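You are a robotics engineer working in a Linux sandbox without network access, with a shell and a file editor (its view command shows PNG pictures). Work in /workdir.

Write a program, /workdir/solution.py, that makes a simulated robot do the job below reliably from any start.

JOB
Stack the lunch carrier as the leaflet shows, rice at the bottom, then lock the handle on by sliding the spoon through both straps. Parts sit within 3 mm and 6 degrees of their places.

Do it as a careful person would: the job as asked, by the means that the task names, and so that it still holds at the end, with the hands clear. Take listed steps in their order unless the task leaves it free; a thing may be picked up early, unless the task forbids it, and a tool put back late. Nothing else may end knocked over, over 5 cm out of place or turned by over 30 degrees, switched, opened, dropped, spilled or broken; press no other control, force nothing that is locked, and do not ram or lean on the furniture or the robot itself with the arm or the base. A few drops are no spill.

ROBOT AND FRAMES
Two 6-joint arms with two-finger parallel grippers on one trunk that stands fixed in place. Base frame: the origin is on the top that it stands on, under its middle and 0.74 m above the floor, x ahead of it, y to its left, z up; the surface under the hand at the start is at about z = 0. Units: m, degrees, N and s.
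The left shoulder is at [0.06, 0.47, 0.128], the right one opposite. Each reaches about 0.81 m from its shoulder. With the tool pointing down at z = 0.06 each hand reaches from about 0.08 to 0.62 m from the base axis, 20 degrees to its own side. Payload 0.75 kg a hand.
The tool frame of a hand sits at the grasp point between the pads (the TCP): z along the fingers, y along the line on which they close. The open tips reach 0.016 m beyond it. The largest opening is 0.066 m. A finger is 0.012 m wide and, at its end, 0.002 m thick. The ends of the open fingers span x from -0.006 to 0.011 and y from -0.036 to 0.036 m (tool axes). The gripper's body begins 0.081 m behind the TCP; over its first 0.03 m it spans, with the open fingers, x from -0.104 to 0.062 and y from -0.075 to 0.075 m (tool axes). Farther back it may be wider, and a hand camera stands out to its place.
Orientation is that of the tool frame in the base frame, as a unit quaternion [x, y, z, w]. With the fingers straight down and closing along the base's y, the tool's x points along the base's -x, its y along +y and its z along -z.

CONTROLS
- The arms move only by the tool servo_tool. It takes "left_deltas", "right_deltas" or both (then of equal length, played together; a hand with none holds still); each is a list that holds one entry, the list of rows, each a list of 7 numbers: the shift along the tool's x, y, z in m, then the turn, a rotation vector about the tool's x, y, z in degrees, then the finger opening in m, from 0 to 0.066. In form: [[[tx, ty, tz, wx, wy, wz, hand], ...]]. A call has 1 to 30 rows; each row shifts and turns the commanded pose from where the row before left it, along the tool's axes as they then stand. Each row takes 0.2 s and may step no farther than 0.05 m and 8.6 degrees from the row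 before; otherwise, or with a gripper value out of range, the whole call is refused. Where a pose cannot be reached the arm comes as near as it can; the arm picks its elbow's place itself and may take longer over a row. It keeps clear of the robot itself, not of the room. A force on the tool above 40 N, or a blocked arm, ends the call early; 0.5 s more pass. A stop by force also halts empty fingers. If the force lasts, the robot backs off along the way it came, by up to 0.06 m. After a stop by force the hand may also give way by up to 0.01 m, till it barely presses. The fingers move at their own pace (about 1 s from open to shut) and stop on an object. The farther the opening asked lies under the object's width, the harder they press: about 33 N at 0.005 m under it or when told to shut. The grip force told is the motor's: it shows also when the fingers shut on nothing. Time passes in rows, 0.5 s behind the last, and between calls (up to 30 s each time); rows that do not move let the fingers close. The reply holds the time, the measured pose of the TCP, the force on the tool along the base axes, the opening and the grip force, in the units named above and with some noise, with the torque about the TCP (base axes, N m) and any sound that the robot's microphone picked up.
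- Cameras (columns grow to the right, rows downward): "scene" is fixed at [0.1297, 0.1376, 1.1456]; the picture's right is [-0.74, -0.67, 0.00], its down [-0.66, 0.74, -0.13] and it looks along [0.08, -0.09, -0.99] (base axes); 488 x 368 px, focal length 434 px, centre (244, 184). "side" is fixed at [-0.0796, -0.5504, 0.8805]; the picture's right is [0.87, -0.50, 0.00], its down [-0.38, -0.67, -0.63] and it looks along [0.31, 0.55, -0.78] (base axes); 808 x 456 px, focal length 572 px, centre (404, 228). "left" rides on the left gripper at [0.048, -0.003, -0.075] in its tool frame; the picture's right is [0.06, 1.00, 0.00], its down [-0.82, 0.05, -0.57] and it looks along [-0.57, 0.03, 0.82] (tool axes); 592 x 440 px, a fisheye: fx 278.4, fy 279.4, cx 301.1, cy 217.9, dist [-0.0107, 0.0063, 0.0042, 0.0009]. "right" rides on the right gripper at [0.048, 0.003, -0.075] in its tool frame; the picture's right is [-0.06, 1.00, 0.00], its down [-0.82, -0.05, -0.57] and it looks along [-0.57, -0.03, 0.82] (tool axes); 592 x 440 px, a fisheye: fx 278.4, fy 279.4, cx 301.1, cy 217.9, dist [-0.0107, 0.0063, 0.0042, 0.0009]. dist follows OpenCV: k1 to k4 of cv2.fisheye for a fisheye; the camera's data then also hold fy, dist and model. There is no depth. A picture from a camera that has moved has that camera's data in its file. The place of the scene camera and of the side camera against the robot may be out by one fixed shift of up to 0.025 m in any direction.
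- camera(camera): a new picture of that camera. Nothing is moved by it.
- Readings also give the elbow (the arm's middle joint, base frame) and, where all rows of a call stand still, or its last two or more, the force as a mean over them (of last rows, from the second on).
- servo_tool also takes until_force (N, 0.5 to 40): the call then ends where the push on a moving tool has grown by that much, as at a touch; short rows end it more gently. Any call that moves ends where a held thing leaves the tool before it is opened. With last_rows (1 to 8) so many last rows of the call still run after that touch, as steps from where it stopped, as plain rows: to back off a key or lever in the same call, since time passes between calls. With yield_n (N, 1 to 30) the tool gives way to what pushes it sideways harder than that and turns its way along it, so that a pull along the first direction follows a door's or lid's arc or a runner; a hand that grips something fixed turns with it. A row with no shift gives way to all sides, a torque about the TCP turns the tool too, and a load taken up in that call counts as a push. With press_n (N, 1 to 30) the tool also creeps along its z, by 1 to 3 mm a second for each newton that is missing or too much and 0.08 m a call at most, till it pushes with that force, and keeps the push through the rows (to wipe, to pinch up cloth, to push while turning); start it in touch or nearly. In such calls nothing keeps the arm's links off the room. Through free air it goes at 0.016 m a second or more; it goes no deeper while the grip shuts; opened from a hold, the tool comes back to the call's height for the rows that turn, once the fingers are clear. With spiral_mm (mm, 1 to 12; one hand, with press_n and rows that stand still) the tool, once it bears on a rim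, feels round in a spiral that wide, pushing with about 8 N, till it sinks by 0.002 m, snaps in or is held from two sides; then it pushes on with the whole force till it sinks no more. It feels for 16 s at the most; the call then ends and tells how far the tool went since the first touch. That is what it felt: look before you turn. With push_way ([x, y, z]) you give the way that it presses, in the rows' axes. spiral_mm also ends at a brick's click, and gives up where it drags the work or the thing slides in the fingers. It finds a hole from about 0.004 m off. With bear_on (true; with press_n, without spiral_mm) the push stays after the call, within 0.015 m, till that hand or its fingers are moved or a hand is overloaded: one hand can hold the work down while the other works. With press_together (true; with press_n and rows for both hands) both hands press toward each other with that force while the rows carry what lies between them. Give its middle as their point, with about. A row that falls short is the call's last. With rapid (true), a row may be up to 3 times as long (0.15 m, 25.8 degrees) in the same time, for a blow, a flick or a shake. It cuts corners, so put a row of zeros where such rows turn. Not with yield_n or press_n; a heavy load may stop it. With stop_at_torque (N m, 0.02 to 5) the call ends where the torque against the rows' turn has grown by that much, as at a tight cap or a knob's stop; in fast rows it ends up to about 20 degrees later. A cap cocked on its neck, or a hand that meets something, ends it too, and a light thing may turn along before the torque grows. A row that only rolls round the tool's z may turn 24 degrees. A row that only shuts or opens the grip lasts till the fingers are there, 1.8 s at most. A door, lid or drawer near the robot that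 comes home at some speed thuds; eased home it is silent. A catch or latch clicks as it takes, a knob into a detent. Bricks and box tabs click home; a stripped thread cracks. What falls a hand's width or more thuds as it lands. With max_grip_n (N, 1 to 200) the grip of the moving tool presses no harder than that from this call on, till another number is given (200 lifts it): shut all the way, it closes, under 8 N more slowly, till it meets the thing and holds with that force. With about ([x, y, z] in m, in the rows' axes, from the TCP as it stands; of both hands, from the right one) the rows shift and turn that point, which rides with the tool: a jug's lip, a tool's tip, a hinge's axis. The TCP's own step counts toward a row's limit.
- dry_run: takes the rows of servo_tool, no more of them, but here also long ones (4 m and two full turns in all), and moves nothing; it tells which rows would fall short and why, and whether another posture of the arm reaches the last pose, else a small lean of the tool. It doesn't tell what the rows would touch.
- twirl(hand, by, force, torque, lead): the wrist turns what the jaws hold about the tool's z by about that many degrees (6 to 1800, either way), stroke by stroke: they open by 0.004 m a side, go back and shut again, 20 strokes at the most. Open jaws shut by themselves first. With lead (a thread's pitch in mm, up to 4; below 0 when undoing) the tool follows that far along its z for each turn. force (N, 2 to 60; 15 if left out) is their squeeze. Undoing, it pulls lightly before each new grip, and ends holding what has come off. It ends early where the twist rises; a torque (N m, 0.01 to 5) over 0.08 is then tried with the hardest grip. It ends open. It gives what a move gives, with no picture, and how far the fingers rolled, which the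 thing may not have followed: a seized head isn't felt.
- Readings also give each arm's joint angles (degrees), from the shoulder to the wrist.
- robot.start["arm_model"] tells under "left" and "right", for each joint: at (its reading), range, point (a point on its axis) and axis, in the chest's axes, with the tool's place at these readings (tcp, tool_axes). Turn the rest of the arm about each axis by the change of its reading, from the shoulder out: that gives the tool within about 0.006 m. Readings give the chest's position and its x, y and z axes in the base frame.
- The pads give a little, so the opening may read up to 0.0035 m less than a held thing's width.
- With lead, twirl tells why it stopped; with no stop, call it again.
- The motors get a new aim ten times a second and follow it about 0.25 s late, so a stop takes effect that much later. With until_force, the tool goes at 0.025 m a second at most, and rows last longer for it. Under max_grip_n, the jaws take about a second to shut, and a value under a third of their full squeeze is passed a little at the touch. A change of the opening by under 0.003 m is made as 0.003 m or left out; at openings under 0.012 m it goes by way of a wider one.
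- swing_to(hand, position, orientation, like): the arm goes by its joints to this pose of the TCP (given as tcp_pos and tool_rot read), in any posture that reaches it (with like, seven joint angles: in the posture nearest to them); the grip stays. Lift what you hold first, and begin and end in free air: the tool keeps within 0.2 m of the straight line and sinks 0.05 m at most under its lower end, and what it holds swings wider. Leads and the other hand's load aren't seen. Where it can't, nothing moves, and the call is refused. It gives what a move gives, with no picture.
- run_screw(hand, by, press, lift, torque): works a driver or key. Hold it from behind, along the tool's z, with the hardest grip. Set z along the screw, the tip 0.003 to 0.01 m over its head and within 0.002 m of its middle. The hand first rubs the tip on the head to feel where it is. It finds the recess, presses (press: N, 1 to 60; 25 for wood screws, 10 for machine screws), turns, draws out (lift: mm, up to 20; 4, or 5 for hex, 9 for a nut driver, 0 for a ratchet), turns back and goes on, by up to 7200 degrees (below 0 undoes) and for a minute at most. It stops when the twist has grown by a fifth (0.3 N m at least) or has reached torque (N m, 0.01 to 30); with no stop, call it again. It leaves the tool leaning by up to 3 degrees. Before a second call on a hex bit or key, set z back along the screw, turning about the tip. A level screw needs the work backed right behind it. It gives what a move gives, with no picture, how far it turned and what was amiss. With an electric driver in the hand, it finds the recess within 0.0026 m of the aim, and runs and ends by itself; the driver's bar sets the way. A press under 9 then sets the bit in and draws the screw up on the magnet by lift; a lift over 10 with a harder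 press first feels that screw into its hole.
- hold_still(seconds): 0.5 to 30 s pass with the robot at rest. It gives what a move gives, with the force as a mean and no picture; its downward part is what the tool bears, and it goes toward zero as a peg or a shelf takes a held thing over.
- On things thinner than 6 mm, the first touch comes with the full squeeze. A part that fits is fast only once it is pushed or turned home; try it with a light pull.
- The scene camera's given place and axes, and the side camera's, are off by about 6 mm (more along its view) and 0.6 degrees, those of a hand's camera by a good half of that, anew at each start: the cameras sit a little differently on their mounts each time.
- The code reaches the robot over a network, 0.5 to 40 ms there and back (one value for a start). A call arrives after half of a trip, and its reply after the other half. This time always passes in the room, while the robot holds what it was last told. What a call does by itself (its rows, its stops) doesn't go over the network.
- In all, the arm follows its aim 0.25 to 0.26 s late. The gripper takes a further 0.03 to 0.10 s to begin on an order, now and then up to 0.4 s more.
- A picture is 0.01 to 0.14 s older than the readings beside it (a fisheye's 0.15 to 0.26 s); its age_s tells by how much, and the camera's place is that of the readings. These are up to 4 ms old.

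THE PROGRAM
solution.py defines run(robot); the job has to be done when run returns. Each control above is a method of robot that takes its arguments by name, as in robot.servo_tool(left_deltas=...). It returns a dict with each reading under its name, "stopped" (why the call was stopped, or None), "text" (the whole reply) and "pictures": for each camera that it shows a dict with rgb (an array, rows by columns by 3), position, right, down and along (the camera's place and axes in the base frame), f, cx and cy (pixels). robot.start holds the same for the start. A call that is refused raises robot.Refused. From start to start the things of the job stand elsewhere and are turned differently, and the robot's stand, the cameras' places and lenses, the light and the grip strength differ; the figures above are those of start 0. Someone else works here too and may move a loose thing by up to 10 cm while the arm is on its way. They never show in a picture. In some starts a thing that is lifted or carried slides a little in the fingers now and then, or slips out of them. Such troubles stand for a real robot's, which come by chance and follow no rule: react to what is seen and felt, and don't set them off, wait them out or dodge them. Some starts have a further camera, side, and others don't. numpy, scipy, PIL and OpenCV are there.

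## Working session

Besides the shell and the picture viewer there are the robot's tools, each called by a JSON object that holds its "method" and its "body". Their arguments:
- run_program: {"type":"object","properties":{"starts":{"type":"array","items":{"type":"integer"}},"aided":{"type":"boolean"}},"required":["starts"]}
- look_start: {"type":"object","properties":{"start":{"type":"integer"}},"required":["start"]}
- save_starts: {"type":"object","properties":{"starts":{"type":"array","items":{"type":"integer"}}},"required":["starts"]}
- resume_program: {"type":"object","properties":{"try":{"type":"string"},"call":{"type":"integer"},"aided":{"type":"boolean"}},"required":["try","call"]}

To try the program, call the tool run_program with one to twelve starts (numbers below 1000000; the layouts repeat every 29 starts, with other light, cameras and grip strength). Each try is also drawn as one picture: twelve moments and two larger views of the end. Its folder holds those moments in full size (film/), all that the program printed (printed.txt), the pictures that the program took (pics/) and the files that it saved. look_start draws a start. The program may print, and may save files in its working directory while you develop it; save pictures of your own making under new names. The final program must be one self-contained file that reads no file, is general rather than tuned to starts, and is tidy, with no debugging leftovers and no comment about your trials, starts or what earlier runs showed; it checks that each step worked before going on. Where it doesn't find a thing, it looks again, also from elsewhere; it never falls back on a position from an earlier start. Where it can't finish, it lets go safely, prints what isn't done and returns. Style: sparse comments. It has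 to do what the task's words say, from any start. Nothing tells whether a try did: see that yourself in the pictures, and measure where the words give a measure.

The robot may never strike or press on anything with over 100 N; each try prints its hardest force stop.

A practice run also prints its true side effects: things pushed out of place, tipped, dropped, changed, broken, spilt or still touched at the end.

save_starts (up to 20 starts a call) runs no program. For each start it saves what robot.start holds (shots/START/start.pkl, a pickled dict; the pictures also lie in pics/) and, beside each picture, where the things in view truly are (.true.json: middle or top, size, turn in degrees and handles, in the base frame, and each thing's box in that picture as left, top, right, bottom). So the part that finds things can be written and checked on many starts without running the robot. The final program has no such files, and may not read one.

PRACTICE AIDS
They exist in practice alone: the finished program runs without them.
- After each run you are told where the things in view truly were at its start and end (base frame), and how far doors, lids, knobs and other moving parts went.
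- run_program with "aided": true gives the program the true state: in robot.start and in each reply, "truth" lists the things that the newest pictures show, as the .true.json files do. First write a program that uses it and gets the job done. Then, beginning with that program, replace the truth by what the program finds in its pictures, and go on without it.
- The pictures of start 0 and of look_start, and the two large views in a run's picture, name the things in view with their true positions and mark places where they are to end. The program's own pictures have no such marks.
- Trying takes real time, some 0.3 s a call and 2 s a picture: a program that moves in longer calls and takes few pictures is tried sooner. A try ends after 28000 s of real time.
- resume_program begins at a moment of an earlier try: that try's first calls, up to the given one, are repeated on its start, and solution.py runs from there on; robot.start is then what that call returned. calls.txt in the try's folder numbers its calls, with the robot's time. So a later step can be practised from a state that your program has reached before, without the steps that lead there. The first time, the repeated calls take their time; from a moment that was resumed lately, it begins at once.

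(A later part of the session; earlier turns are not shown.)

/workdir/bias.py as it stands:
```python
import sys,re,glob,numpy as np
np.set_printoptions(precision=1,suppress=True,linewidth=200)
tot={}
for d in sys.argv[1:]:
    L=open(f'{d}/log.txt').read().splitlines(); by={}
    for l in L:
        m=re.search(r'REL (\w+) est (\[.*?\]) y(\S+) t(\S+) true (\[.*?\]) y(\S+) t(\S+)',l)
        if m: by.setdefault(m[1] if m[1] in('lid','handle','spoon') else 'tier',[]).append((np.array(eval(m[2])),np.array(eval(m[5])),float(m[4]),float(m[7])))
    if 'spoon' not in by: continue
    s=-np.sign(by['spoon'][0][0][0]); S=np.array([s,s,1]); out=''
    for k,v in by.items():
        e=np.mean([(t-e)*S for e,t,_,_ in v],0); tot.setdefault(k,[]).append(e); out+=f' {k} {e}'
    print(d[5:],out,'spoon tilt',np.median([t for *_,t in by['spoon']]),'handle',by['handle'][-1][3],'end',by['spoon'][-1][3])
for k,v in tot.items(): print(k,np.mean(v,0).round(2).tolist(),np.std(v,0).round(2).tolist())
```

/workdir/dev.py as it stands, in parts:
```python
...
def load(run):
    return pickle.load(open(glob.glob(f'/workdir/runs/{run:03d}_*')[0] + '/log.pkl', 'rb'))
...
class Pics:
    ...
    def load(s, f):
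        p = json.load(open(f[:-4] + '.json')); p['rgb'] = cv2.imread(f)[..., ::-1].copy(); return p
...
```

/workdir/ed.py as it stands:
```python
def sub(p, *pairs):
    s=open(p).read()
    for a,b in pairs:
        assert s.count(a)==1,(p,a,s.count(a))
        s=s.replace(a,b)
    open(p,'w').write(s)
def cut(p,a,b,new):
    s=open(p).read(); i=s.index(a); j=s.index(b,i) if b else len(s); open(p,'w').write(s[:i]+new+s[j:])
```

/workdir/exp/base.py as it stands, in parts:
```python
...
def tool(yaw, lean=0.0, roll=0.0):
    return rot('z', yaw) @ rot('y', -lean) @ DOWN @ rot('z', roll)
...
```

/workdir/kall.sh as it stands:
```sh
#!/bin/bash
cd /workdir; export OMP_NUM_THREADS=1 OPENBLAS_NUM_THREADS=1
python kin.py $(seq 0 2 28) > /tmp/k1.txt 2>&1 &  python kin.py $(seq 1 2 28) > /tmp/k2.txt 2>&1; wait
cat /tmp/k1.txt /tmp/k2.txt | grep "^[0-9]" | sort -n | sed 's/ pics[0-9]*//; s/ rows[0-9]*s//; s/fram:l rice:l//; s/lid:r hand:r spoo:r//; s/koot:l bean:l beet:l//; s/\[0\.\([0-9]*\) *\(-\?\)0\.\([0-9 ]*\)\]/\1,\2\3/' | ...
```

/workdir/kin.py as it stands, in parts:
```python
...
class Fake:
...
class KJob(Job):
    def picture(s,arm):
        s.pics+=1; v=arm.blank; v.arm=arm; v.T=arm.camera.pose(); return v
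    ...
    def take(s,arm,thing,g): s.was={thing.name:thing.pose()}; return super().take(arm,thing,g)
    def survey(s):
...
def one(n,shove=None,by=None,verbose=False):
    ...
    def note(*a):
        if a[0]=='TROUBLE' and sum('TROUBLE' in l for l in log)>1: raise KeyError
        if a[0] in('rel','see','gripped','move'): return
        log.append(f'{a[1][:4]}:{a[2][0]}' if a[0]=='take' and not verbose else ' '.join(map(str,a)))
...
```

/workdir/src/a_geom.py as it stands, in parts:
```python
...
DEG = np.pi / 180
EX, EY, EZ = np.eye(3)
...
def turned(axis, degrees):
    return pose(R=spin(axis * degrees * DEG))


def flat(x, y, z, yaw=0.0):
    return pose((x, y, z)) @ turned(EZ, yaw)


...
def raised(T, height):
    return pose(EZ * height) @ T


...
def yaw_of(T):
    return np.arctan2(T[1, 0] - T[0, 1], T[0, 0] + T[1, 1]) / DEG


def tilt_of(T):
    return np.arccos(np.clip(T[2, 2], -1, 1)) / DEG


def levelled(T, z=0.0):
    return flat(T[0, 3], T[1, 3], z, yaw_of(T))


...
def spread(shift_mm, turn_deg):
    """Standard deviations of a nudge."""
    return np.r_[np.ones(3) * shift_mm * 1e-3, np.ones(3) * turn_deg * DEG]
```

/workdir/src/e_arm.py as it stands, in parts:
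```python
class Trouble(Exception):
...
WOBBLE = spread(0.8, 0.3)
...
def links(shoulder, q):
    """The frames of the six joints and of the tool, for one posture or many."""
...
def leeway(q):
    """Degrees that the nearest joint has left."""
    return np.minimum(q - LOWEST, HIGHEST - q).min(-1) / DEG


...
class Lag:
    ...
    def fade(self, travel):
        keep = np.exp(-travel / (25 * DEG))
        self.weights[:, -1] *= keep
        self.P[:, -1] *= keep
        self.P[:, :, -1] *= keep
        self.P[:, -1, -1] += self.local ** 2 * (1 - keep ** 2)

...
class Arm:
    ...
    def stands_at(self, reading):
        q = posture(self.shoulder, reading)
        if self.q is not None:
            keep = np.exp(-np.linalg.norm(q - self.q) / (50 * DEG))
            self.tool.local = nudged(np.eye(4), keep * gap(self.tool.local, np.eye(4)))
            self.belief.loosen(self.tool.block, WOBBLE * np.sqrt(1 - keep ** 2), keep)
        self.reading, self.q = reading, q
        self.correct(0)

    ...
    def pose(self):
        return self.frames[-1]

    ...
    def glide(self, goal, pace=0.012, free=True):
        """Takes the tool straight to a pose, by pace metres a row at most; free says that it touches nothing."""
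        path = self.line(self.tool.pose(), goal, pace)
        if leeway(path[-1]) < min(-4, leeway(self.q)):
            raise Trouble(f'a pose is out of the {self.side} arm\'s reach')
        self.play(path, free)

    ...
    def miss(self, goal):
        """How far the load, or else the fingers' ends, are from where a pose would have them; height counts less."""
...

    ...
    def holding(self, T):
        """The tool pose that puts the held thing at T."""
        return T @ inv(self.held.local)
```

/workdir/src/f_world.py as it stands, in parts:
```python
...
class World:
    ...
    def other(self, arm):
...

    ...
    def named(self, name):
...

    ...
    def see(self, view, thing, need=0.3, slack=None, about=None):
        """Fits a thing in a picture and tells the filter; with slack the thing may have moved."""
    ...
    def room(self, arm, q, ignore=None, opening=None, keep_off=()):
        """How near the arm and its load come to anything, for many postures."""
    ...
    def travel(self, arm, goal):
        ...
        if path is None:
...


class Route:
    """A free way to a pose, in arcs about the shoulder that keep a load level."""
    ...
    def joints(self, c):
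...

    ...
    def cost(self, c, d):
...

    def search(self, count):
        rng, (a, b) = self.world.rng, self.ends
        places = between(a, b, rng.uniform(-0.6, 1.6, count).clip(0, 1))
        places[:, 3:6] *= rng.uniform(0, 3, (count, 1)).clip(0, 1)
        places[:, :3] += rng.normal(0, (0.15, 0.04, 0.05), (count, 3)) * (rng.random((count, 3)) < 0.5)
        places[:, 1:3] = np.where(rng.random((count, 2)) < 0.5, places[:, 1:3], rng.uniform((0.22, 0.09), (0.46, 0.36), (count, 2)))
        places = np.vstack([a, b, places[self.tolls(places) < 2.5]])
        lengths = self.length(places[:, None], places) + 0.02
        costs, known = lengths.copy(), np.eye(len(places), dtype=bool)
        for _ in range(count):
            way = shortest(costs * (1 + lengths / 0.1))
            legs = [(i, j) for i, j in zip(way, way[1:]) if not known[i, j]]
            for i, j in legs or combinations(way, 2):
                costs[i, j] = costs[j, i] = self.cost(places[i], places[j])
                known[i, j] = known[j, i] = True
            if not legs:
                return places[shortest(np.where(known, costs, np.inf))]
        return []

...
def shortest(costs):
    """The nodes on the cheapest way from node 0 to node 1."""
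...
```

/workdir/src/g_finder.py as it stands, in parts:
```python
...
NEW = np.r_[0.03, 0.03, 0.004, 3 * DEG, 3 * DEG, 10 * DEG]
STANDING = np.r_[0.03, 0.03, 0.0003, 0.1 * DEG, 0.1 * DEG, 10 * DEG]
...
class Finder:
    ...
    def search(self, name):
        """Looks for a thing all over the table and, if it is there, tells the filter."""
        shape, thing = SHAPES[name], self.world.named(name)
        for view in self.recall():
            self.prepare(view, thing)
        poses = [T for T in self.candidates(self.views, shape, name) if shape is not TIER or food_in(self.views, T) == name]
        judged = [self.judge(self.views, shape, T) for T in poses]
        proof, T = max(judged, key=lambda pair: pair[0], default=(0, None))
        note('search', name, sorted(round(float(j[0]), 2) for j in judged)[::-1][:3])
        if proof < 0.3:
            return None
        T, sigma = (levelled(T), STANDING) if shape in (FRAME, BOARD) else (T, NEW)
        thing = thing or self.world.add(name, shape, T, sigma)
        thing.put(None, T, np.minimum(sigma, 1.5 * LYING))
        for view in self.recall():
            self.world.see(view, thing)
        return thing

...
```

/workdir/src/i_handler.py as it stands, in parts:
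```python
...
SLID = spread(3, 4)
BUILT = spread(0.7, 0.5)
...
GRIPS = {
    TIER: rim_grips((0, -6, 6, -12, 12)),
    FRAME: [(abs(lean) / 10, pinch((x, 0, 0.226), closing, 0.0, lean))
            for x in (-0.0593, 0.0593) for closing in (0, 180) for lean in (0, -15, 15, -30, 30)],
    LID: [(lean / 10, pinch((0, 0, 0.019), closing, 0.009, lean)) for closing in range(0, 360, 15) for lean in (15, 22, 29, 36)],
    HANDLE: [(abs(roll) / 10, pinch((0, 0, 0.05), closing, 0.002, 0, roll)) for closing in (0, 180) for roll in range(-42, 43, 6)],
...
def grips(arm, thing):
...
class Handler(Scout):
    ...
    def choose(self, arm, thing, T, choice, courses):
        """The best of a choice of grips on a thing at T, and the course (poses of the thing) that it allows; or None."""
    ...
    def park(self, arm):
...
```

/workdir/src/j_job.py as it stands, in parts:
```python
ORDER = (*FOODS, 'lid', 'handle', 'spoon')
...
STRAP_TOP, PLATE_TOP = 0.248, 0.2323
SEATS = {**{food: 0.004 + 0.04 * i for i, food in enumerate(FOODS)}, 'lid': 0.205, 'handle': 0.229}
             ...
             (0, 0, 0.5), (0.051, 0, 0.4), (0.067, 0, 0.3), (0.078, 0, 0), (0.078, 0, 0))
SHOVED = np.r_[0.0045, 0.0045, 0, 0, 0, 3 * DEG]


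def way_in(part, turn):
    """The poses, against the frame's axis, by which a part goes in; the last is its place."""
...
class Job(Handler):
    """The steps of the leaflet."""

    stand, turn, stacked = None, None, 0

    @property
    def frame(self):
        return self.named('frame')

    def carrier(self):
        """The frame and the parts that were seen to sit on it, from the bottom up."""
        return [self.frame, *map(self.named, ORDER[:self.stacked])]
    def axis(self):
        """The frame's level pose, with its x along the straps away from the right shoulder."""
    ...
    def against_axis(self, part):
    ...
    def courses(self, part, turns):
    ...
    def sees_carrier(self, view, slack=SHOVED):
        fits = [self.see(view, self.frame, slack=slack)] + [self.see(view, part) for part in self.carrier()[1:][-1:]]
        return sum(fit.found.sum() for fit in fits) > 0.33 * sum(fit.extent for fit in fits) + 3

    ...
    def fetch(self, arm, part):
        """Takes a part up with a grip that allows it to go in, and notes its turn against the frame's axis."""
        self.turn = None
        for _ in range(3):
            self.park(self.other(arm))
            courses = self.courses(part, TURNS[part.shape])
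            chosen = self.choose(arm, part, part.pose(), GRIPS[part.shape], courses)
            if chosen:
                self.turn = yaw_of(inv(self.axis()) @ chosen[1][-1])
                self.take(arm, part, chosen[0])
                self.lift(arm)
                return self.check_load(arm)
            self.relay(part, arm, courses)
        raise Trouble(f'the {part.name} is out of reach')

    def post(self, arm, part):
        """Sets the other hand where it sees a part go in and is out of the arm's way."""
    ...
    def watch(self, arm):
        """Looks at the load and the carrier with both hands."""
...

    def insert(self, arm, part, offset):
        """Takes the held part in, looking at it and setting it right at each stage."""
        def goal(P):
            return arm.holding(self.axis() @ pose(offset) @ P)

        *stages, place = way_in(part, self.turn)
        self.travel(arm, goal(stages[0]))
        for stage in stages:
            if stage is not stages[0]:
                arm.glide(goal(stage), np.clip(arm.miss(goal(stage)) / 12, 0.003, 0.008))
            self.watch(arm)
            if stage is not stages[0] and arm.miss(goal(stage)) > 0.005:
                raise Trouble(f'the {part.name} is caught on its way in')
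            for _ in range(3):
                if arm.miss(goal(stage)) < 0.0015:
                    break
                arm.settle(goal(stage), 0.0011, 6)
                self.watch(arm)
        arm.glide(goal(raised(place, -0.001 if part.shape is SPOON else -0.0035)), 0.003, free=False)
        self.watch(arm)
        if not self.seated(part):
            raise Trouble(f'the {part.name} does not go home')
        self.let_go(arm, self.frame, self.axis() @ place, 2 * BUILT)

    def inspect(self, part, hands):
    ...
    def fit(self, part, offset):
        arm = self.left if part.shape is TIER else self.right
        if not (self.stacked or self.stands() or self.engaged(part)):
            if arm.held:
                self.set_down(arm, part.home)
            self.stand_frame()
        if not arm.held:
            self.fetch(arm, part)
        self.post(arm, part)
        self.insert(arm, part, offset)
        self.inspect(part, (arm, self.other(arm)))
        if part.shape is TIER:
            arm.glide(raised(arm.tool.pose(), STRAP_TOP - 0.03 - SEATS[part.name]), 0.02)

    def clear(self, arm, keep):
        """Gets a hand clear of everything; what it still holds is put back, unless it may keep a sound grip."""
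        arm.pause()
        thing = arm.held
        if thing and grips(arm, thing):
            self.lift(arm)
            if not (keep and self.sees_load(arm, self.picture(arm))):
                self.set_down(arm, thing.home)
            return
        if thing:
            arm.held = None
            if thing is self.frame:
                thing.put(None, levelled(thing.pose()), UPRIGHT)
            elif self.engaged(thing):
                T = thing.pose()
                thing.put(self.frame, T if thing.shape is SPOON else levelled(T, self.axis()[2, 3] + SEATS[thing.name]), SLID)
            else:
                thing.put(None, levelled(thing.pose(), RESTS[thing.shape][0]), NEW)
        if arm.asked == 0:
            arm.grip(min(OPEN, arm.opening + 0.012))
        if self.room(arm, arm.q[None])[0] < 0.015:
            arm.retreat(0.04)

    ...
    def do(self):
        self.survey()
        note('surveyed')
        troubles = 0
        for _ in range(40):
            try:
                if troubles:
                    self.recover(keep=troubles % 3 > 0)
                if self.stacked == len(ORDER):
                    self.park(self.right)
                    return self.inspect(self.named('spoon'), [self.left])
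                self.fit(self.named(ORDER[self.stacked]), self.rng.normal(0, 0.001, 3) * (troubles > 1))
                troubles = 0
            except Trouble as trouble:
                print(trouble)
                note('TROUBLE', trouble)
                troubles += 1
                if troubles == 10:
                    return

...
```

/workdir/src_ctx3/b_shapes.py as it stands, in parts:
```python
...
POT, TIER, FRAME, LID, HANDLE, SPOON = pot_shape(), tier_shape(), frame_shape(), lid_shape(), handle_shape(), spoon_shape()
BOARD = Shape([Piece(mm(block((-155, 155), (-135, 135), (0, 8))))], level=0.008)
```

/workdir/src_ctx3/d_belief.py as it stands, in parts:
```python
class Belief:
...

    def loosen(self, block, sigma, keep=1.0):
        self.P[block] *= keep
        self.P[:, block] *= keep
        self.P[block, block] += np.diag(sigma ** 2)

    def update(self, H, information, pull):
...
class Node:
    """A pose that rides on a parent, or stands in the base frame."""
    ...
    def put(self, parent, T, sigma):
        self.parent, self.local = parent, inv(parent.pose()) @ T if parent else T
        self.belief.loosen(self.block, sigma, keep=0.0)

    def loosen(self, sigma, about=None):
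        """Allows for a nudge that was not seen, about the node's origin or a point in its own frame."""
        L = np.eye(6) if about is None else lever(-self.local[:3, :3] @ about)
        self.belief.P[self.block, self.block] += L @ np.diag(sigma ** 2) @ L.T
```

```bash
cd /workdir && cat src/c_vision.py
```

```text
def faint(colours):
    """The squared contrast of an edge that is only half believed; less in the shade."""
    return 120 * np.minimum(1, (colours.mean(-1) + 20) / 140) ** 2


def edge_maps(image, clear):
    """For each of 12 directions, how plainly an edge of that direction runs through each pixel."""
    gx, gy = (cv2.Sobel(image, cv2.CV_32F, *d, scale=0.125) for d in ((1, 0), (0, 1)))
    xx, xy, yy = (cv2.GaussianBlur((a * b).sum(2), (0, 0), 0.5) for a, b in ((gx, gx), (gx, gy), (gy, gy)))
    maps, floor = [], faint(cv2.blur(image, (5, 5)))
    for a in np.arange(12) * np.pi / 12:
        across = xx * float(np.cos(a) ** 2) + xy * float(np.sin(2 * a)) + yy * float(np.sin(a) ** 2)
        maps.append(across / (across + 6 * (xx + yy - across) + floor) * clear)
    return (255 * np.array(maps)).astype(np.uint8)


def widened(maps, reach):
    disc = cv2.getStructuringElement(cv2.MORPH_ELLIPSE, (2 * reach + 1,) * 2)
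    return np.array([cv2.GaussianBlur(cv2.dilate(m, disc), (0, 0), 0.6 * reach) for m in maps])


def direction_bins(way):
    return np.rint(np.arctan2(way[..., 0], -way[..., 1]) * 12 / np.pi).astype(int) % 12


class View:
    """One fisheye picture with its pose T, the pixels that are clear and the things that stand in its way."""

    def __init__(self, picture):
        axes = np.array([picture['right'], picture['down'], picture['along']]).T
        self.T = pose(picture['position'], Rotation.from_matrix(axes).as_matrix())
        self.f = np.array([picture['f'], picture['fy']], float)
        self.c = np.array([picture['cx'], picture['cy']], float) - 0.5
        self.k = [*np.array(picture['dist'], float)[::-1], 1.0]
        self.image = cv2.GaussianBlur(np.asarray(picture['rgb'], np.float32)[..., :3], (0, 0), 0.6)
        h, w = self.image.shape[:2]
        self.clear = np.zeros((h, w), np.uint8)
        self.clear[2:-2, 2:-2] = 1
        y, x = np.ogrid[:h, :w]
        self.clear[np.hypot(x - self.c[0], y - self.c[1]) > 1.03 * self.f[0]] = 0
        self.screens, self.balls = [], np.zeros((0, 4))
        self.maps = {}

    def lens(self, X):
        """Pixels of points in the camera's axes."""
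        r = np.hypot(X[..., 0], X[..., 1]) + 1e-12
        t = np.minimum(np.arctan2(r, X[..., 2]), 1.5)
        return X[..., :2] * (t * np.polyval(self.k, t * t) / r)[..., None] * self.f + self.c

    def pixels(self, points):
        return self.lens(carry(inv(self.T), points))

    def index(self, uv):
        h, w = self.clear.shape
        return np.rint(uv[..., 1]).clip(0, h - 1).astype(int), np.rint(uv[..., 0]).clip(0, w - 1).astype(int)

    def sample(self, uv):
        uv = uv.astype(np.float32)
        return cv2.remap(self.image, uv[..., 0], uv[..., 1], cv2.INTER_LINEAR, borderMode=cv2.BORDER_REPLICATE)

    def silhouette(self, shape, T, grow):
        mask = np.zeros_like(self.clear)
        for piece in shape.pieces:
            points = np.linspace(piece.ends[:, 0], piece.ends[:, 1], 8).reshape(-1, 3)
            X = carry(inv(self.T) @ T, points)
            X = X[X[:, 2] > 0]
            if len(X) > 2:
                cv2.fillConvexPoly(mask, cv2.convexHull(np.rint(self.lens(X)).astype(np.int32)), 1)
        return cv2.dilate(mask, np.ones((2 * grow + 1,) * 2, np.uint8)) > 0

    def shows(self, points):
        eye = self.T[:3, 3]
        free = self.clear[self.index(self.pixels(points))] > 0
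        free &= ~behind(points, eye, self.balls)
        for shape, T in self.screens:
            near = free & behind(points, eye, np.r_[carry(T, shape.middle), shape.radius][None])
            if near.any():
                free[near] = ~shape.hides(carry(inv(T), points[near]), carry(inv(T), eye), -3e-4)
        return free

    def outline(self, shape, T, step=4.0):
        """The shape's unhidden edge points, about step pixels apart, in its own frame."""
        rows = shape.outline(carry(inv(T), self.T[:3, 3]), step / self.f[0])
        return rows[self.shows(carry(T, rows[:, :3]))]

    def scores(self, outline, poses, reach):
        """The mean edge response within reach pixels of an outline, for many poses at once."""
        if not self.maps:
            self.maps[0] = edge_maps(self.image, self.clear)
        if reach not in self.maps:
            self.maps[reach] = widened(self.maps[0], reach)
        points, tangents, weights = outline[:, :3], outline[:, 3:6], outline[:, 6]
        seen = inv(self.T) @ poses
        X = points @ seen[:, :3, :3].transpose(0, 2, 1) + seen[:, None, :3, 3]
        uv = self.lens(X)
        way = self.lens(X + 1e-3 * tangents @ seen[:, :3, :3].transpose(0, 2, 1)) - uv
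        return self.maps[reach][(direction_bins(way), *self.index(uv))] @ weights / (255 * weights.sum())

    def motion(self, outline, T):
        """An outline's pixels, its directions there, and how fast a nudge of T moves it across itself."""
        arm, R = outline[:, :3] @ T[:3, :3].T, self.T[:3, :3]
        X = (arm + T[:3, 3] - self.T[:3, 3]) @ R
        uv = self.lens(X)
        slope = np.stack([self.lens(X + 1e-5 * row) - uv for row in R], -1) / 1e-5
        way = unit(np.einsum('nij,nj->ni', slope, outline[:, 3:6] @ T[:3, :3].T))
        push = np.einsum('ni,nij->nj', way[:, ::-1] * (1, -1), slope)
        return uv, way, np.c_[push, np.cross(arm, push)]

    def match(self, uv, way, width):
        """How far across each outline point the nearest edge lies, and how far to trust that."""
        s = np.arange(-np.ceil(2.5 * width + 2), np.ceil(2.5 * width + 2) + 0.1, 0.5)
        line = uv[:, None] + (way[:, ::-1] * (1, -1))[:, None] * s[:, None]
        before, middle, after = (self.sample(line + way[:, None] * k) for k in (-1.3, 0, 1.3))
        profile = (before + middle + after) / 3
        edge = np.linalg.norm(profile[:, 2:] - profile[:, :-2], axis=2)
        skew = np.linalg.norm(after - before, axis=2)[:, 2:-2] / 2.6
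        a, b, c = edge[:, :-2], edge[:, 1:-1], edge[:, 2:]
        peak = (b > a) & (b >= c)
        at = s[2:-2] + 0.25 * (a - c) / np.minimum(a + c - 2 * b, -1e-6) * peak
        vote = b * b / (b * b + 6 * skew * skew + faint(profile[:, 2:-2])) * peak * np.exp(-0.5 * (at / width) ** 2)
        best = vote.argmax(1)[:, None]
        return np.take_along_axis(at, best, 1)[:, 0], vote.max(1) ** 2 / (vote.sum(1) + 1e-6)


def behind(points, eye, balls):
    """Which points have one of the balls (x, y, z, radius) between them and the eye."""
    rays, centres = points - eye, balls[:, :3] - eye
    length = (rays * rays).sum(1)[:, None]
    along = rays @ centres.T
    t = (along / length).clip(0, 1)
    return ((centres * centres).sum(1) - 2 * t * along + t * t * length < balls[:, 3] ** 2).any(1)


class Fit:
    """A pose drawn onto a picture's edges, with its information and the share of its outline that was found."""

    def __init__(self, view, shape, T, prior, stiffness, widths, outline=None):
        self.information, self.share, self.extent = np.zeros((6, 6)), 0.0, 0.0
        self.found, self.shown = np.zeros((2, shape.parts))
        outline = view.outline(shape, T) if outline is None else outline
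        if len(outline) >= 8:
            for width in widths:
                uv, way, J = view.motion(outline, T)
                offset, trust = view.match(uv, way, width)
                weight = outline[:, 6] * trust / (1.5 * width) ** 2
                self.information = J.T @ (J * weight[:, None])
                pull = J.T @ (weight * offset) - stiffness @ gap(T, prior)
                T = nudged(T, np.linalg.solve(self.information + stiffness, pull))
            self.found, self.shown = (np.bincount(outline[:, 7].astype(int), outline[:, 6] * w, shape.parts) for w in (trust, 1))
            self.extent = self.shown.sum()
            self.share = self.found.sum() / self.extent
            self.centre = carry(T, np.average(outline[:, :3], 0, outline[:, 6]))
        self.T, self.shift = T, gap(T, prior)
        self.surprise = self.shift @ stiffness @ self.shift
        self.value = self.share - 0.003 * self.surprise


def scatter(T, steps):
    poses = np.tile(T, (len(steps), 1, 1))
    poses[:, :3, :3] = spin(steps[:, 3:]) @ T[:3, :3]
    poses[:, :3, 3] += steps[:, :3]
    return poses


def locate(view, shape, guess, covariance):
    """The best fit among the poses that a guess and its covariance allow."""
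    rng = np.random.default_rng(0)
    stiffness = np.linalg.inv(covariance)
    outline = view.outline(shape, guess)
    if len(outline) < 8:
        return Fit(view, shape, guess, guess, stiffness, (), outline)
    J = view.motion(outline, guess)[2]
    squares, basis = eigh(J.T @ J / len(J), stiffness)
    travel = np.sqrt(squares.clip(1e-6))
    starts = [guess]
    if travel.max() > 1.2:
        coarse = rng.permutation(outline)[:130]
        reaches = (4, 2, 2, 1) if travel.max() > 5 else (2, 1)
        count = int(np.clip(20 * np.prod(np.maximum(1, 3 * travel / reaches[0])), 100, 4000))
        steps = rng.normal(size=(count, 6)) * 1.2 * (travel > 0.5)
        for reach in reaches:
            value = view.scores(coarse, scatter(guess, steps @ basis.T), reach) - 0.003 * (steps ** 2).sum(1)
            best, rest = [], steps[np.argsort(-value)]
            while len(rest) and len(best) < 14:
                best.append(rest[0])
                rest = rest[np.linalg.norm((rest - rest[0]) * travel, axis=1) > reach]
            jitter = rng.normal(size=(len(best), 40, 6)) * np.minimum(0.6, 0.5 * reach / travel)
            jitter[:, 0] = 0
            steps = (np.array(best)[:, None] + jitter).reshape(-1, 6)
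        starts += [nudged(guess, basis @ b) for b in best[:5]]
    fit = max((Fit(view, shape, T, guess, stiffness, (1.5, 1.5, 1.2, 1, 1, 0.8), outline) for T in starts), key=lambda f: f.value)
    return Fit(view, shape, fit.T, guess, stiffness, (1, 0.8, 0.8, 0.8))


def sweep(views, shape, rest, count):
    """Likely poses of a shape that lies flat at height rest, anywhere on the table that the views leave open."""
    cell, pad = 0.002, 110
    xs, ys = np.arange(0.02, 0.64, cell), np.arange(-0.56, 0.72, cell)
    grid = np.stack([*np.meshgrid(xs, ys), np.full((len(ys), len(xs)), rest + shape.level)], -1)
    maps, clear = np.zeros((12, len(ys), len(xs)), np.float32), np.zeros((len(ys), len(xs)), np.float32)
    for view in views:
        uv, steep = view.pixels(grid), -unit(grid - view.T[:3, 3])[..., 2]
        weight = (view.open[view.index(uv)] * (steep > 0.5) * steep ** 2).astype(np.float32)
        maps += widened(edge_maps(view.sample(uv), cv2.erode(np.float32(weight > 0), None)), 1) * weight
        clear += weight
    if not clear.any():
        return []
    rows, columns = (np.flatnonzero(clear.any(axis)) for axis in (1, 0))
    window = np.s_[rows[0]:rows[-1] + 1, columns[0]:columns[-1] + 1]
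    maps = np.pad((maps / 255 / np.maximum(clear, 0.25))[(slice(None), *window)], ((0, 0), (pad, pad), (pad, pad)))
    grid, clear = grid[window], np.pad(clear[window] > 0, pad)
    h, w = grid.shape[:2]

    edges = shape.outline(EZ * 10, 2e-4)
    edges = edges[(np.abs(edges[:, 2] - shape.level) < 0.004) & (np.abs(edges[:, 5]) < 0.5)]
    edges = edges[np.searchsorted(np.cumsum(edges[:, 6]), (np.arange(90) + 0.5) / 90 * edges[:, 6].sum())]
    parts = [edges[chosen] for chosen in (edges[:, 7] == 0, edges[:, 7] > 0) if chosen.sum() > 10]
    round_ = np.ptp(np.hypot(edges[:, 0], edges[:, 1])) < 0.01
    best, best_yaw = np.zeros((h, w), np.float32), np.zeros((h, w))
    for yaw in [0] if round_ else np.arange(0, shape.period, 0.2 / shape.radius):
        R = turned(EZ, yaw)
        total = np.ones((h, w), np.float32)
        for part in parts:
            hits, seen = np.zeros((h, w), np.float32), np.zeros((h, w), np.uint8)
            for (j, i), k in zip(np.rint(carry(R, part[:, :3])[:, :2] / cell).astype(int) + pad, direction_bins(carry(R, part[:, 3:6]))):
                hits += maps[k, i:i + h, j:j + w]
                seen += clear[i:i + h, j:j + w]
            total *= (hits / np.maximum(seen, np.float32(0.75 * len(part)))) ** (1 / len(parts))
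        best_yaw[total > best] = yaw
        best = np.maximum(best, total)

    found = []
    while len(found) < count and best.max() > 0.2:
        i, j = np.unravel_index(best.argmax(), best.shape)
        best[max(0, i - 8):i + 9, max(0, j - 8):j + 9] = 0
        T = flat(*grid[i, j, :2], rest, best_yaw[i, j])
        found.append(best_turn(views, shape, T) if round_ and shape.period else T)
    return found


def best_turn(views, shape, T):
    """T, turned about its axis to where the lugs or straps are seen."""
    poses = [T @ turned(EZ, yaw) for yaw in range(0, 180, 3)]
    sticking_out = Shape([p for p in shape.pieces if p.part > 0])
    found, shown = np.zeros((2, len(poses)))
    for view in views:
        for i, P in enumerate(poses if view.shows(carry(T, shape.balls[:, :3])).mean() > 0.2 else []):
            outline = view.outline(sticking_out, P, 5.0)
            outline = outline[~shape.pieces[0].hides(outline[:, :3], carry(inv(P), view.T[:3, 3]), 0.001)]
            if len(outline):
                found[i] += view.scores(outline, P[None], 1)[0] * outline[:, 6].sum()
                shown[i] += outline[:, 6].sum()
    return poses[int(np.argmax(found / (shown + 12)))]
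```

```bash
cd /workdir && cp -r src src_ctx4 && python - <<'E'
from ed import *
sub('src/d_belief.py',
("""    def loosen(self, block, sigma, keep=1.0):
        self.P[block] *= keep
        self.P[:, block] *= keep
        self.P[block, block] += np.diag(sigma ** 2)
""", """    def fade(self, block, keep):
        self.P[block] *= keep
        self.P[:, block] *= keep
"""),
("""        self.belief.loosen(self.block, sigma, keep=0.0)
""", """        self.belief.fade(self.block, 0.0)
        self.loosen(sigma)
"""),
("""        self.belief.P[self.block, self.block] += L""", """        if self.shape is SPOON:
            # It lies level and keeps its roll between flat pads, which pictures tell poorly.
            L[:, 3:] -= np.outer(L[:, 3:] @ self.local[:3, 0], self.local[:3, 0])
        self.belief.P[self.block, self.block] += L"""))
sub('src/e_arm.py', ("""            self.belief.loosen(self.tool.block, WOBBLE * np.sqrt(1 - keep ** 2), keep)
""", """            self.belief.fade(self.tool.block, keep)
            self.tool.loosen(WOBBLE * np.sqrt(1 - keep ** 2))
"""))
sub('src/g_finder.py', ("""        T, sigma = (levelled(T), STANDING) if shape in (FRAME, BOARD) else (T, NEW)
""", """        T, sigma = (levelled(T), STANDING) if shape in (FRAME, BOARD) else (levelled(T, T[2, 3]) if shape is SPOON else T, NEW)
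"""))
sub('src/j_job.py',
("""SHOVED = np.r_[0.0045, 0.0045, 0, 0, 0, 3 * DEG]
""", """SHOVED = np.r_[0.0045, 0.0045, 0, 0, 0, 3 * DEG]
ROCKED = spread(0.7, 2)
"""),
("stand, turn, stacked = None, None, 0", "stand, turn, stacked, rightings = None, None, 0, 0"),
("[self.see(view, part) for part in self.carrier()[1:][-1:]]", "[self.see(view, part, slack=ROCKED) for part in self.carrier()[1:][-1:]]"),
("""        if thing and grips(arm, thing):
""", """        if thing and grips(arm, thing) and thing not in self.carrier()[1:]:
"""),
("""                if self.stacked == len(ORDER):
                    self.park(self.right)
                    return self.inspect(self.named('spoon'), [self.left])
                self.fit(self.named(ORDER[self.stacked]), self.rng.normal(0, 0.001, 3) * (troubles > 1))
""", """                if self.rightings < {7: 3, 8: 7}.get(self.stacked, 0) and not self.right.held and self.handle_leans():
                    self.right_handle()
                elif self.stacked < len(ORDER):
                    self.fit(self.named(ORDER[self.stacked]), self.rng.normal(0, 0.001, 3) * (troubles > 1))
                else:
                    self.park(self.right)
                    return self.inspect(self.named('spoon'), [self.left])
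"""),
("""        self.insert(arm, part, offset)
        self.inspect(part, (arm, self.other(arm)))
        if part.shape is TIER:
            arm.glide(raised(arm.tool.pose(), STRAP_TOP - 0.03 - SEATS[part.name]), 0.02)
""", """        way = pose(offset) @ np.array(way_in(part, self.turn))
        self.travel(arm, arm.holding(self.axis() @ way[0]))
        self.insert(arm, part, way)
        self.inspect(part, (arm, self.other(arm)))
        if part.shape is TIER:
            arm.glide(raised(arm.tool.pose(), STRAP_TOP - 0.03 - SEATS[part.name]), 0.02)

    def handle_leans(self):
        handle = self.named('handle')
        handle.loosen(ROCKED)
        for hand in self.arms:
            self.see(self.picture(hand), handle)
        note('rel', handle, self.frame)
        return tilt_of(self.against_axis(handle)) > 2

    def right_handle(self):
        \"\"\"Sets a leaning handle level, with its plate a little away from the side that it leans to.\"\"\"
        self.rightings += 1
        arm, handle = self.right, self.named('handle')
        self.park(self.left)
        T = self.against_axis(handle)
        self.turn = 180 * round(yaw_of(T) / 180)
        place = flat(0, T[1, 3] - 0.001 * np.sign(T[1, 2]), SEATS['handle'], self.turn)
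        chosen = self.choose(arm, handle, handle.pose(), GRIPS[HANDLE], self.courses(handle, [self.turn]))
        if not chosen:
            raise Trouble('the leaning handle is out of reach')
        self.take(arm, handle, chosen[0])
        self.post(arm, handle)
        self.insert(arm, handle, [raised(place, 0.0025), place])
"""))
cut('src/j_job.py', '    def insert(', '            for _ in range(3):\n                if arm.miss', '''    def insert(self, arm, part, way):
        """Takes the held part along a way, looking at it and setting it right at each stage, and lets go at its end."""
        def goal(P):
            return arm.holding(self.axis() @ P)

        *stages, place = way
        for i, stage in enumerate(stages):
            arm.glide(goal(stage), np.clip(arm.miss(goal(stage)) / 12, 0.003, 0.008), free=len(stages) > 1)
            self.watch(arm)
            if i and arm.miss(goal(stage)) > 0.005:
                raise Trouble(f'the {part.name} is caught on its way in')
''')
sub('src/j_job.py', (", free=len(stages) > 1)", ")"))
E
grep -n "belief.loosen" src/*.py; sed -n '/def insert/,/def fit/p' src/j_job.py
```

```text
    def insert(self, arm, part, way):
        """Takes the held part along a way, looking at it and setting it right at each stage, and lets go at its end."""
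        def goal(P):
            return arm.holding(self.axis() @ P)

        *stages, place = way
        for i, stage in enumerate(stages):
            arm.glide(goal(stage), np.clip(arm.miss(goal(stage)) / 12, 0.003, 0.008))
            self.watch(arm)
            if i and arm.miss(goal(stage)) > 0.005:
                raise Trouble(f'the {part.name} is caught on its way in')
            for _ in range(3):
                if arm.miss(goal(stage)) < 0.0015:
                    break
                arm.settle(goal(stage), 0.0011, 6)
                self.watch(arm)
        arm.glide(goal(raised(place, -0.001 if part.shape is SPOON else -0.0035)), 0.003, free=False)
        self.watch(arm)
        if not self.seated(part):
            raise Trouble(f'the {part.name} does not go home')
        self.let_go(arm, self.frame, self.axis() @ place, 2 * BUILT)

    def inspect(self, part, hands):
        self.stacked = ORDER.index(part.name)
        seen = [self.see(self.picture(hand), part, slack=SLID).good for hand in hands]
        note('rel', part, self.frame)
        if not (any(seen) and self.seated(part)):
            raise Trouble(f'the {part.name} does not sit in its place')
        self.stacked += 1

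    def fit(self, part, offset):
```

```bash
cd /workdir && export OMP_NUM_THREADS=1 OPENBLAS_NUM_THREADS=1 && python - <<'E'
from ed import *
sub('src/j_job.py', ("""        seen = [self.see(self.picture(hand), part, slack=SLID).good for hand in hands]
""", """        views = [self.picture(hand) for hand in hands]
        for view in views:
            self.sees_carrier(view)
        seen = [self.see(view, part, slack=SLID).good for view in views]
"""))
E
python - <<'E'
import pickle,numpy as np
for d,n in (('014_start4',46),('014_start7',42)):
    M=pickle.load(open(f'runs/{d}/moves.pkl','rb'))
    for m in M:
        if n-6<=m['n']<=n+12: print(d,m['n'],m['side'],np.degrees(m['q']).round())
E
```

```text
014_start4 41 left [-56.  18.  54.  -5. 108. 151.]
014_start4 44 left [-64.  21.  62.   5. 103.  68.]
014_start4 46 right [ 24. -12. 104.   2.  88.   0.]
014_start4 49 left [-27.  32.  86. -59.  92. 133.]
014_start4 51 left [-34.   8.  86.  -1.  79. 143.]
014_start4 53 left [-33.   0.  89.  -2.  79. 136.]
014_start4 55 left [-37.   3.  90.   6.  80. 107.]
014_start4 57 right [ 24. -11. 104.   2.  88.  -0.]
014_start4 58 left [-26.  25.  72.  -6.  84.  76.]
014_start7 37 left [-63.   8.  71.  13.  88. -36.]
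014_start7 40 left [ -70.   13.   70.   14.   83. -144.]
014_start7 42 right [ 24. -11. 104.   2.  86.   1.]
014_start7 45 left [ -75.    1.  101.   12.   56. -118.]
014_start7 47 left [ -39.   -5.  106.   -5.   58. -131.]
014_start7 49 left [ -25.   -6.  109.   -3.   53. -157.]
014_start7 51 left [-32.   1.  99. -12.  62. -70.]
014_start7 53 right [ 25. -11. 104.   2.  86.   2.]
014_start7 54 left [ -42.   13.   90.    3.   75. -142.]
```

```bash
cd /workdir && export OMP_NUM_THREADS=1 OPENBLAS_NUM_THREADS=1 && cat > t30.py <<'E'
from kin import *
for n,q0,q1,F in ((4,[-64,21,62,5,103,68],[-26,25,72,-6,84,76],(0.278,0.038,0,69)),(7,[-70,13,70,14,83,-144],[-42,13,90,3,75,-142],(0.284,0.044,0,66))):
    r=Fake(n); r.shove=None; j=KJob(r); j.survey(); j.park(j.right)
    j.frame.put(None,flat(*F),BUILT); a=j.left
    a.stands_at(links(a.shoulder,np.array(q0)*DEG)[-1]); goal=links(a.shoulder,np.array(q1)*DEG)[-1]
    print(a.tool.pose()[:3,3],goal[:3,3])
    for k in range(4):
        R=Route(j,a,goal); t=time.time()
        print(R.rooms,R.ends.round(2).tolist() if k==0 else '',R.cost(*R.ends),len(R.search(200)),len(R.search(600)),time.time()-t)
    c=np.linspace(*R.ends,15); print(j.room(a,R.joints(c)).round(3))
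E
python t30.py
```

```text
[0.2684 0.0817 0.2253] [0.4784 0.2429 0.1394]
[0.0135 0.0527] [[-1.08, 0.44, 0.23, 0.09, 0.1, -0.0, -1.21], [-0.5, 0.48, 0.14, -0.1, 0.01, -0.0, -1.27]] inf 5 5 2.8117148876190186
[0.0135 0.0527]  inf 4 4 2.693080425262451
[0.0135 0.0527]  inf 0 5 3.317749261856079
[0.0135 0.0527]  inf 0 4 3.3926312923431396
[0.016 0.007 0.009 0.002 0.006 0.015 0.023 0.022 0.028 0.04  0.051 0.086 0.08  0.068 0.055]
[0.2664 0.0434 0.2556] [0.3829 0.1928 0.1401]
[0.0291 0.0515] [[-1.12, 0.47, 0.26, 0.22, -0.27, 0.0, 2.41], [-0.71, 0.43, 0.14, 0.05, -0.04, 0.0, 2.44]] inf 5 4 3.9002413749694824
[0.0291 0.0515]  inf 0 0 4.101686477661133
[0.0291 0.0515]  inf 0 0 4.085150718688965
[0.0291 0.0515]  inf 0 0 4.214337348937988
[ 0.031  0.033  0.022  0.01   0.014  0.002 -0.005 -0.004 -0.004 -0.003  0.007  0.011  0.025  0.039  0.054]
```

```bash
cd /workdir && export OMP_NUM_THREADS=1 OPENBLAS_NUM_THREADS=1 && cat >> t30.py <<'E'
calls=[]; _c=Route.cost
def cost(s,c,d):
    v=_c(s,c,d); calls.append((c,d,v)); return v
Route.cost=cost
R=Route(j,a,goal); print(len(R.search(600)),len(calls),sum(np.isinf(v) for *_,v in calls))
for c,d,v in calls[:6]+calls[-6:]: print(c.round(2),d.round(2),v)
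for dz in (0,.02,.04,.06,.08):
  for dr in (0,-.04,-.08,-.12):
    c=R.ends[:1]+np.r_[0,dr,dz,0,0,0,0]; print(f'{leeway(R.joints(c))[0]:.0f}/{j.room(a,R.joints(c))[0]*1000:.0f}',end=' ')
  print()
E
python t30.py | tail -18
```

```text
5 651 511
[-1.12  0.47  0.26  0.22 -0.27  0.    2.41] [-1.01  0.47  0.26  0.22 -0.27  0.    2.41] 0.0788351094272346
[-1.01  0.47  0.26  0.22 -0.27  0.    2.41] [-0.76  0.44  0.18  0.11 -0.12  0.    2.43] inf
[-0.76  0.44  0.18  0.11 -0.12  0.    2.43] [-0.71  0.43  0.14  0.05 -0.04  0.    2.44] 0.08012952648676773
[-1.12  0.47  0.26  0.22 -0.27  0.    2.41] [-1.07  0.47  0.24  0.2  -0.24  0.    2.42] 0.05776850409848503
[-1.07  0.47  0.24  0.2  -0.24  0.    2.42] [-0.76  0.44  0.18  0.11 -0.12  0.    2.43] inf
[-1.12  0.47  0.26  0.22 -0.27  0.    2.41] [-1.08  0.47  0.24  0.2  -0.24  0.    2.41] 0.042568816703593935
[-0.88  0.44  0.31  0.03 -0.03  0.    2.44] [-0.8   0.43  0.25  0.07 -0.06  0.    2.44] 0.08887385681486483
[-0.88  0.44  0.31  0.03 -0.03  0.    2.44] [-0.71  0.43  0.19  0.01 -0.01  0.    2.44] 0.1604771157812756
[-0.88  0.44  0.31  0.03 -0.03  0.    2.44] [-0.71  0.43  0.14  0.05 -0.04  0.    2.44] 0.2334493391325786
[-0.8   0.43  0.25  0.07 -0.06  0.    2.44] [-0.71  0.43  0.19  0.01 -0.01  0.    2.44] 0.09356214521548126
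[-0.8   0.43  0.25  0.07 -0.06  0.    2.44] [-0.71  0.43  0.14  0.05 -0.04  0.    2.44] 0.13626742607605216
[-0.71  0.43  0.19  0.01 -0.01  0.    2.44] [-0.71  0.43  0.14  0.05 -0.04  0.    2.44] 0.06602879982058198
22/31 21/25 20/23 18/50 
23/31 22/33 21/39 19/53 
24/39 23/44 21/52 19/63 
24/52 24/60 22/64 20/83 
16/64 25/80 24/259 21/260 
```

```bash
cd /workdir && export OMP_NUM_THREADS=1 OPENBLAS_NUM_THREADS=1 && python - <<'E'
from ed import *
sub('src/f_world.py', ("""        costs, known = lengths.copy(), np.eye(len(places), dtype=bool)
        for _ in range(count):
            way = shortest(costs * (1 + lengths / 0.1))
""", """        costs, known, doubt = lengths.copy(), np.eye(len(places), dtype=bool), np.zeros(len(places))
        for _ in range(count):
            way = shortest(costs * (1 + lengths / 0.1) + ~known * (doubt + doubt[:, None]))
"""), ("""                known[i, j] = known[j, i] = True
""", """                known[i, j] = known[j, i] = True
                doubt[[i, j]] += 0.05 * np.isinf(costs[i, j])
"""))
E
cat > t30.py <<'E'
from kin import *
calls=[]; _c=Route.cost
def cost(s,c,d):
    v=_c(s,c,d); calls.append((c,d,v)); return v
Route.cost=cost
for n,q0,q1,F in ((4,[-64,21,62,5,103,68],[-26,25,72,-6,84,76],(0.278,0.038,0,69)),(7,[-70,13,70,14,83,-144],[-42,13,90,3,75,-142],(0.284,0.044,0,66)),(28,[-67,16,74,0,90,-134],[-19,10,106,-48,75,-146],(0.28,0.04,0,66))):
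    r=Fake(n); r.shove=None; j=KJob(r); j.survey(); j.park(j.right)
    j.frame.put(None,flat(*F),BUILT); a=j.left
    a.stands_at(links(a.shoulder,np.array(q0)*DEG)[-1]); goal=links(a.shoulder,np.array(q1)*DEG)[-1]
    for k in range(8):
        R=Route(j,a,goal); calls.clear(); w=R.search(200); m=len(calls)
        print(len(w),m,round(sum(_c(R,c,d) for c,d in zip(w,w[1:])),2),end=' | ')
    print()
E
python t30.py
```

```text
4 104 0.71 | 4 81 0.57 | 4 128 0.66 | 5 79 0.64 | 4 89 0.66 | 5 133 0.6 | 5 100 0.61 | 5 124 0.73 | 
4 81 0.43 | 4 85 0.47 | 4 89 0.58 | 4 116 0.41 | 5 191 0.54 | 5 83 0.42 | 5 86 0.62 | 5 54 0.39 | 
5 162 0.54 | 0 231 0 | 0 229 0 | 6 127 0.53 | 4 206 0.5 | 5 204 0.68 | 4 213 0.65 | 4 92 0.53 | 
```

```bash
cd /workdir && export OMP_NUM_THREADS=1 OPENBLAS_NUM_THREADS=1 && python - <<'E'
from ed import *
sub('src/f_world.py', ("        for _ in range(count):\n            way = shortest", "        for _ in range(2 * count):\n            way = shortest"))
E
python t30.py | tail -1; ./kall.sh 2>&1 | cut -c1-150 | grep -v "^[0-9]* ok [0-9]*s [0-9,]*  \(samb:r \)\?samb:l *$"; python - <<'E'
import sys; sys.path.insert(0,'/workdir')
from kin import *
# righting, offline
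def leans(s):
    if s.rightings in (0,) or (s.stacked==8 and s.rightings==1):
        h=s.named('handle'); h.local=h.local@turned(EX,4); return True
    return False
KJob.handle_leans=leans
for n in (0,16,20): one(n)
E
python build.py rec log
```

```text
5 162 0.54 | 5 375 0.54 | 5 362 0.52 | 6 127 0.53 | 4 206 0.5 | 5 204 0.68 | 4 213 0.65 | 4 92 0.53 | 
22 ok 16s 28,04  samb:l koot:l  
0 ok 8s rows538s pics144 [0.28 0.04] fram:l rice:l samb:l koot:l bean:l beet:l lid:r hand:r hand:r spoo:r hand:r
16 ok 9s rows559s pics144 [0.24 0.09] fram:l rice:l samb:l koot:l bean:l beet:l lid:r hand:r hand:r spoo:r hand:r
20 ok 8s rows544s pics144 [0.28 0.06] fram:l rice:l samb:l koot:l bean:l beet:l lid:r hand:r hand:r spoo:r hand:r
1742 lines
```

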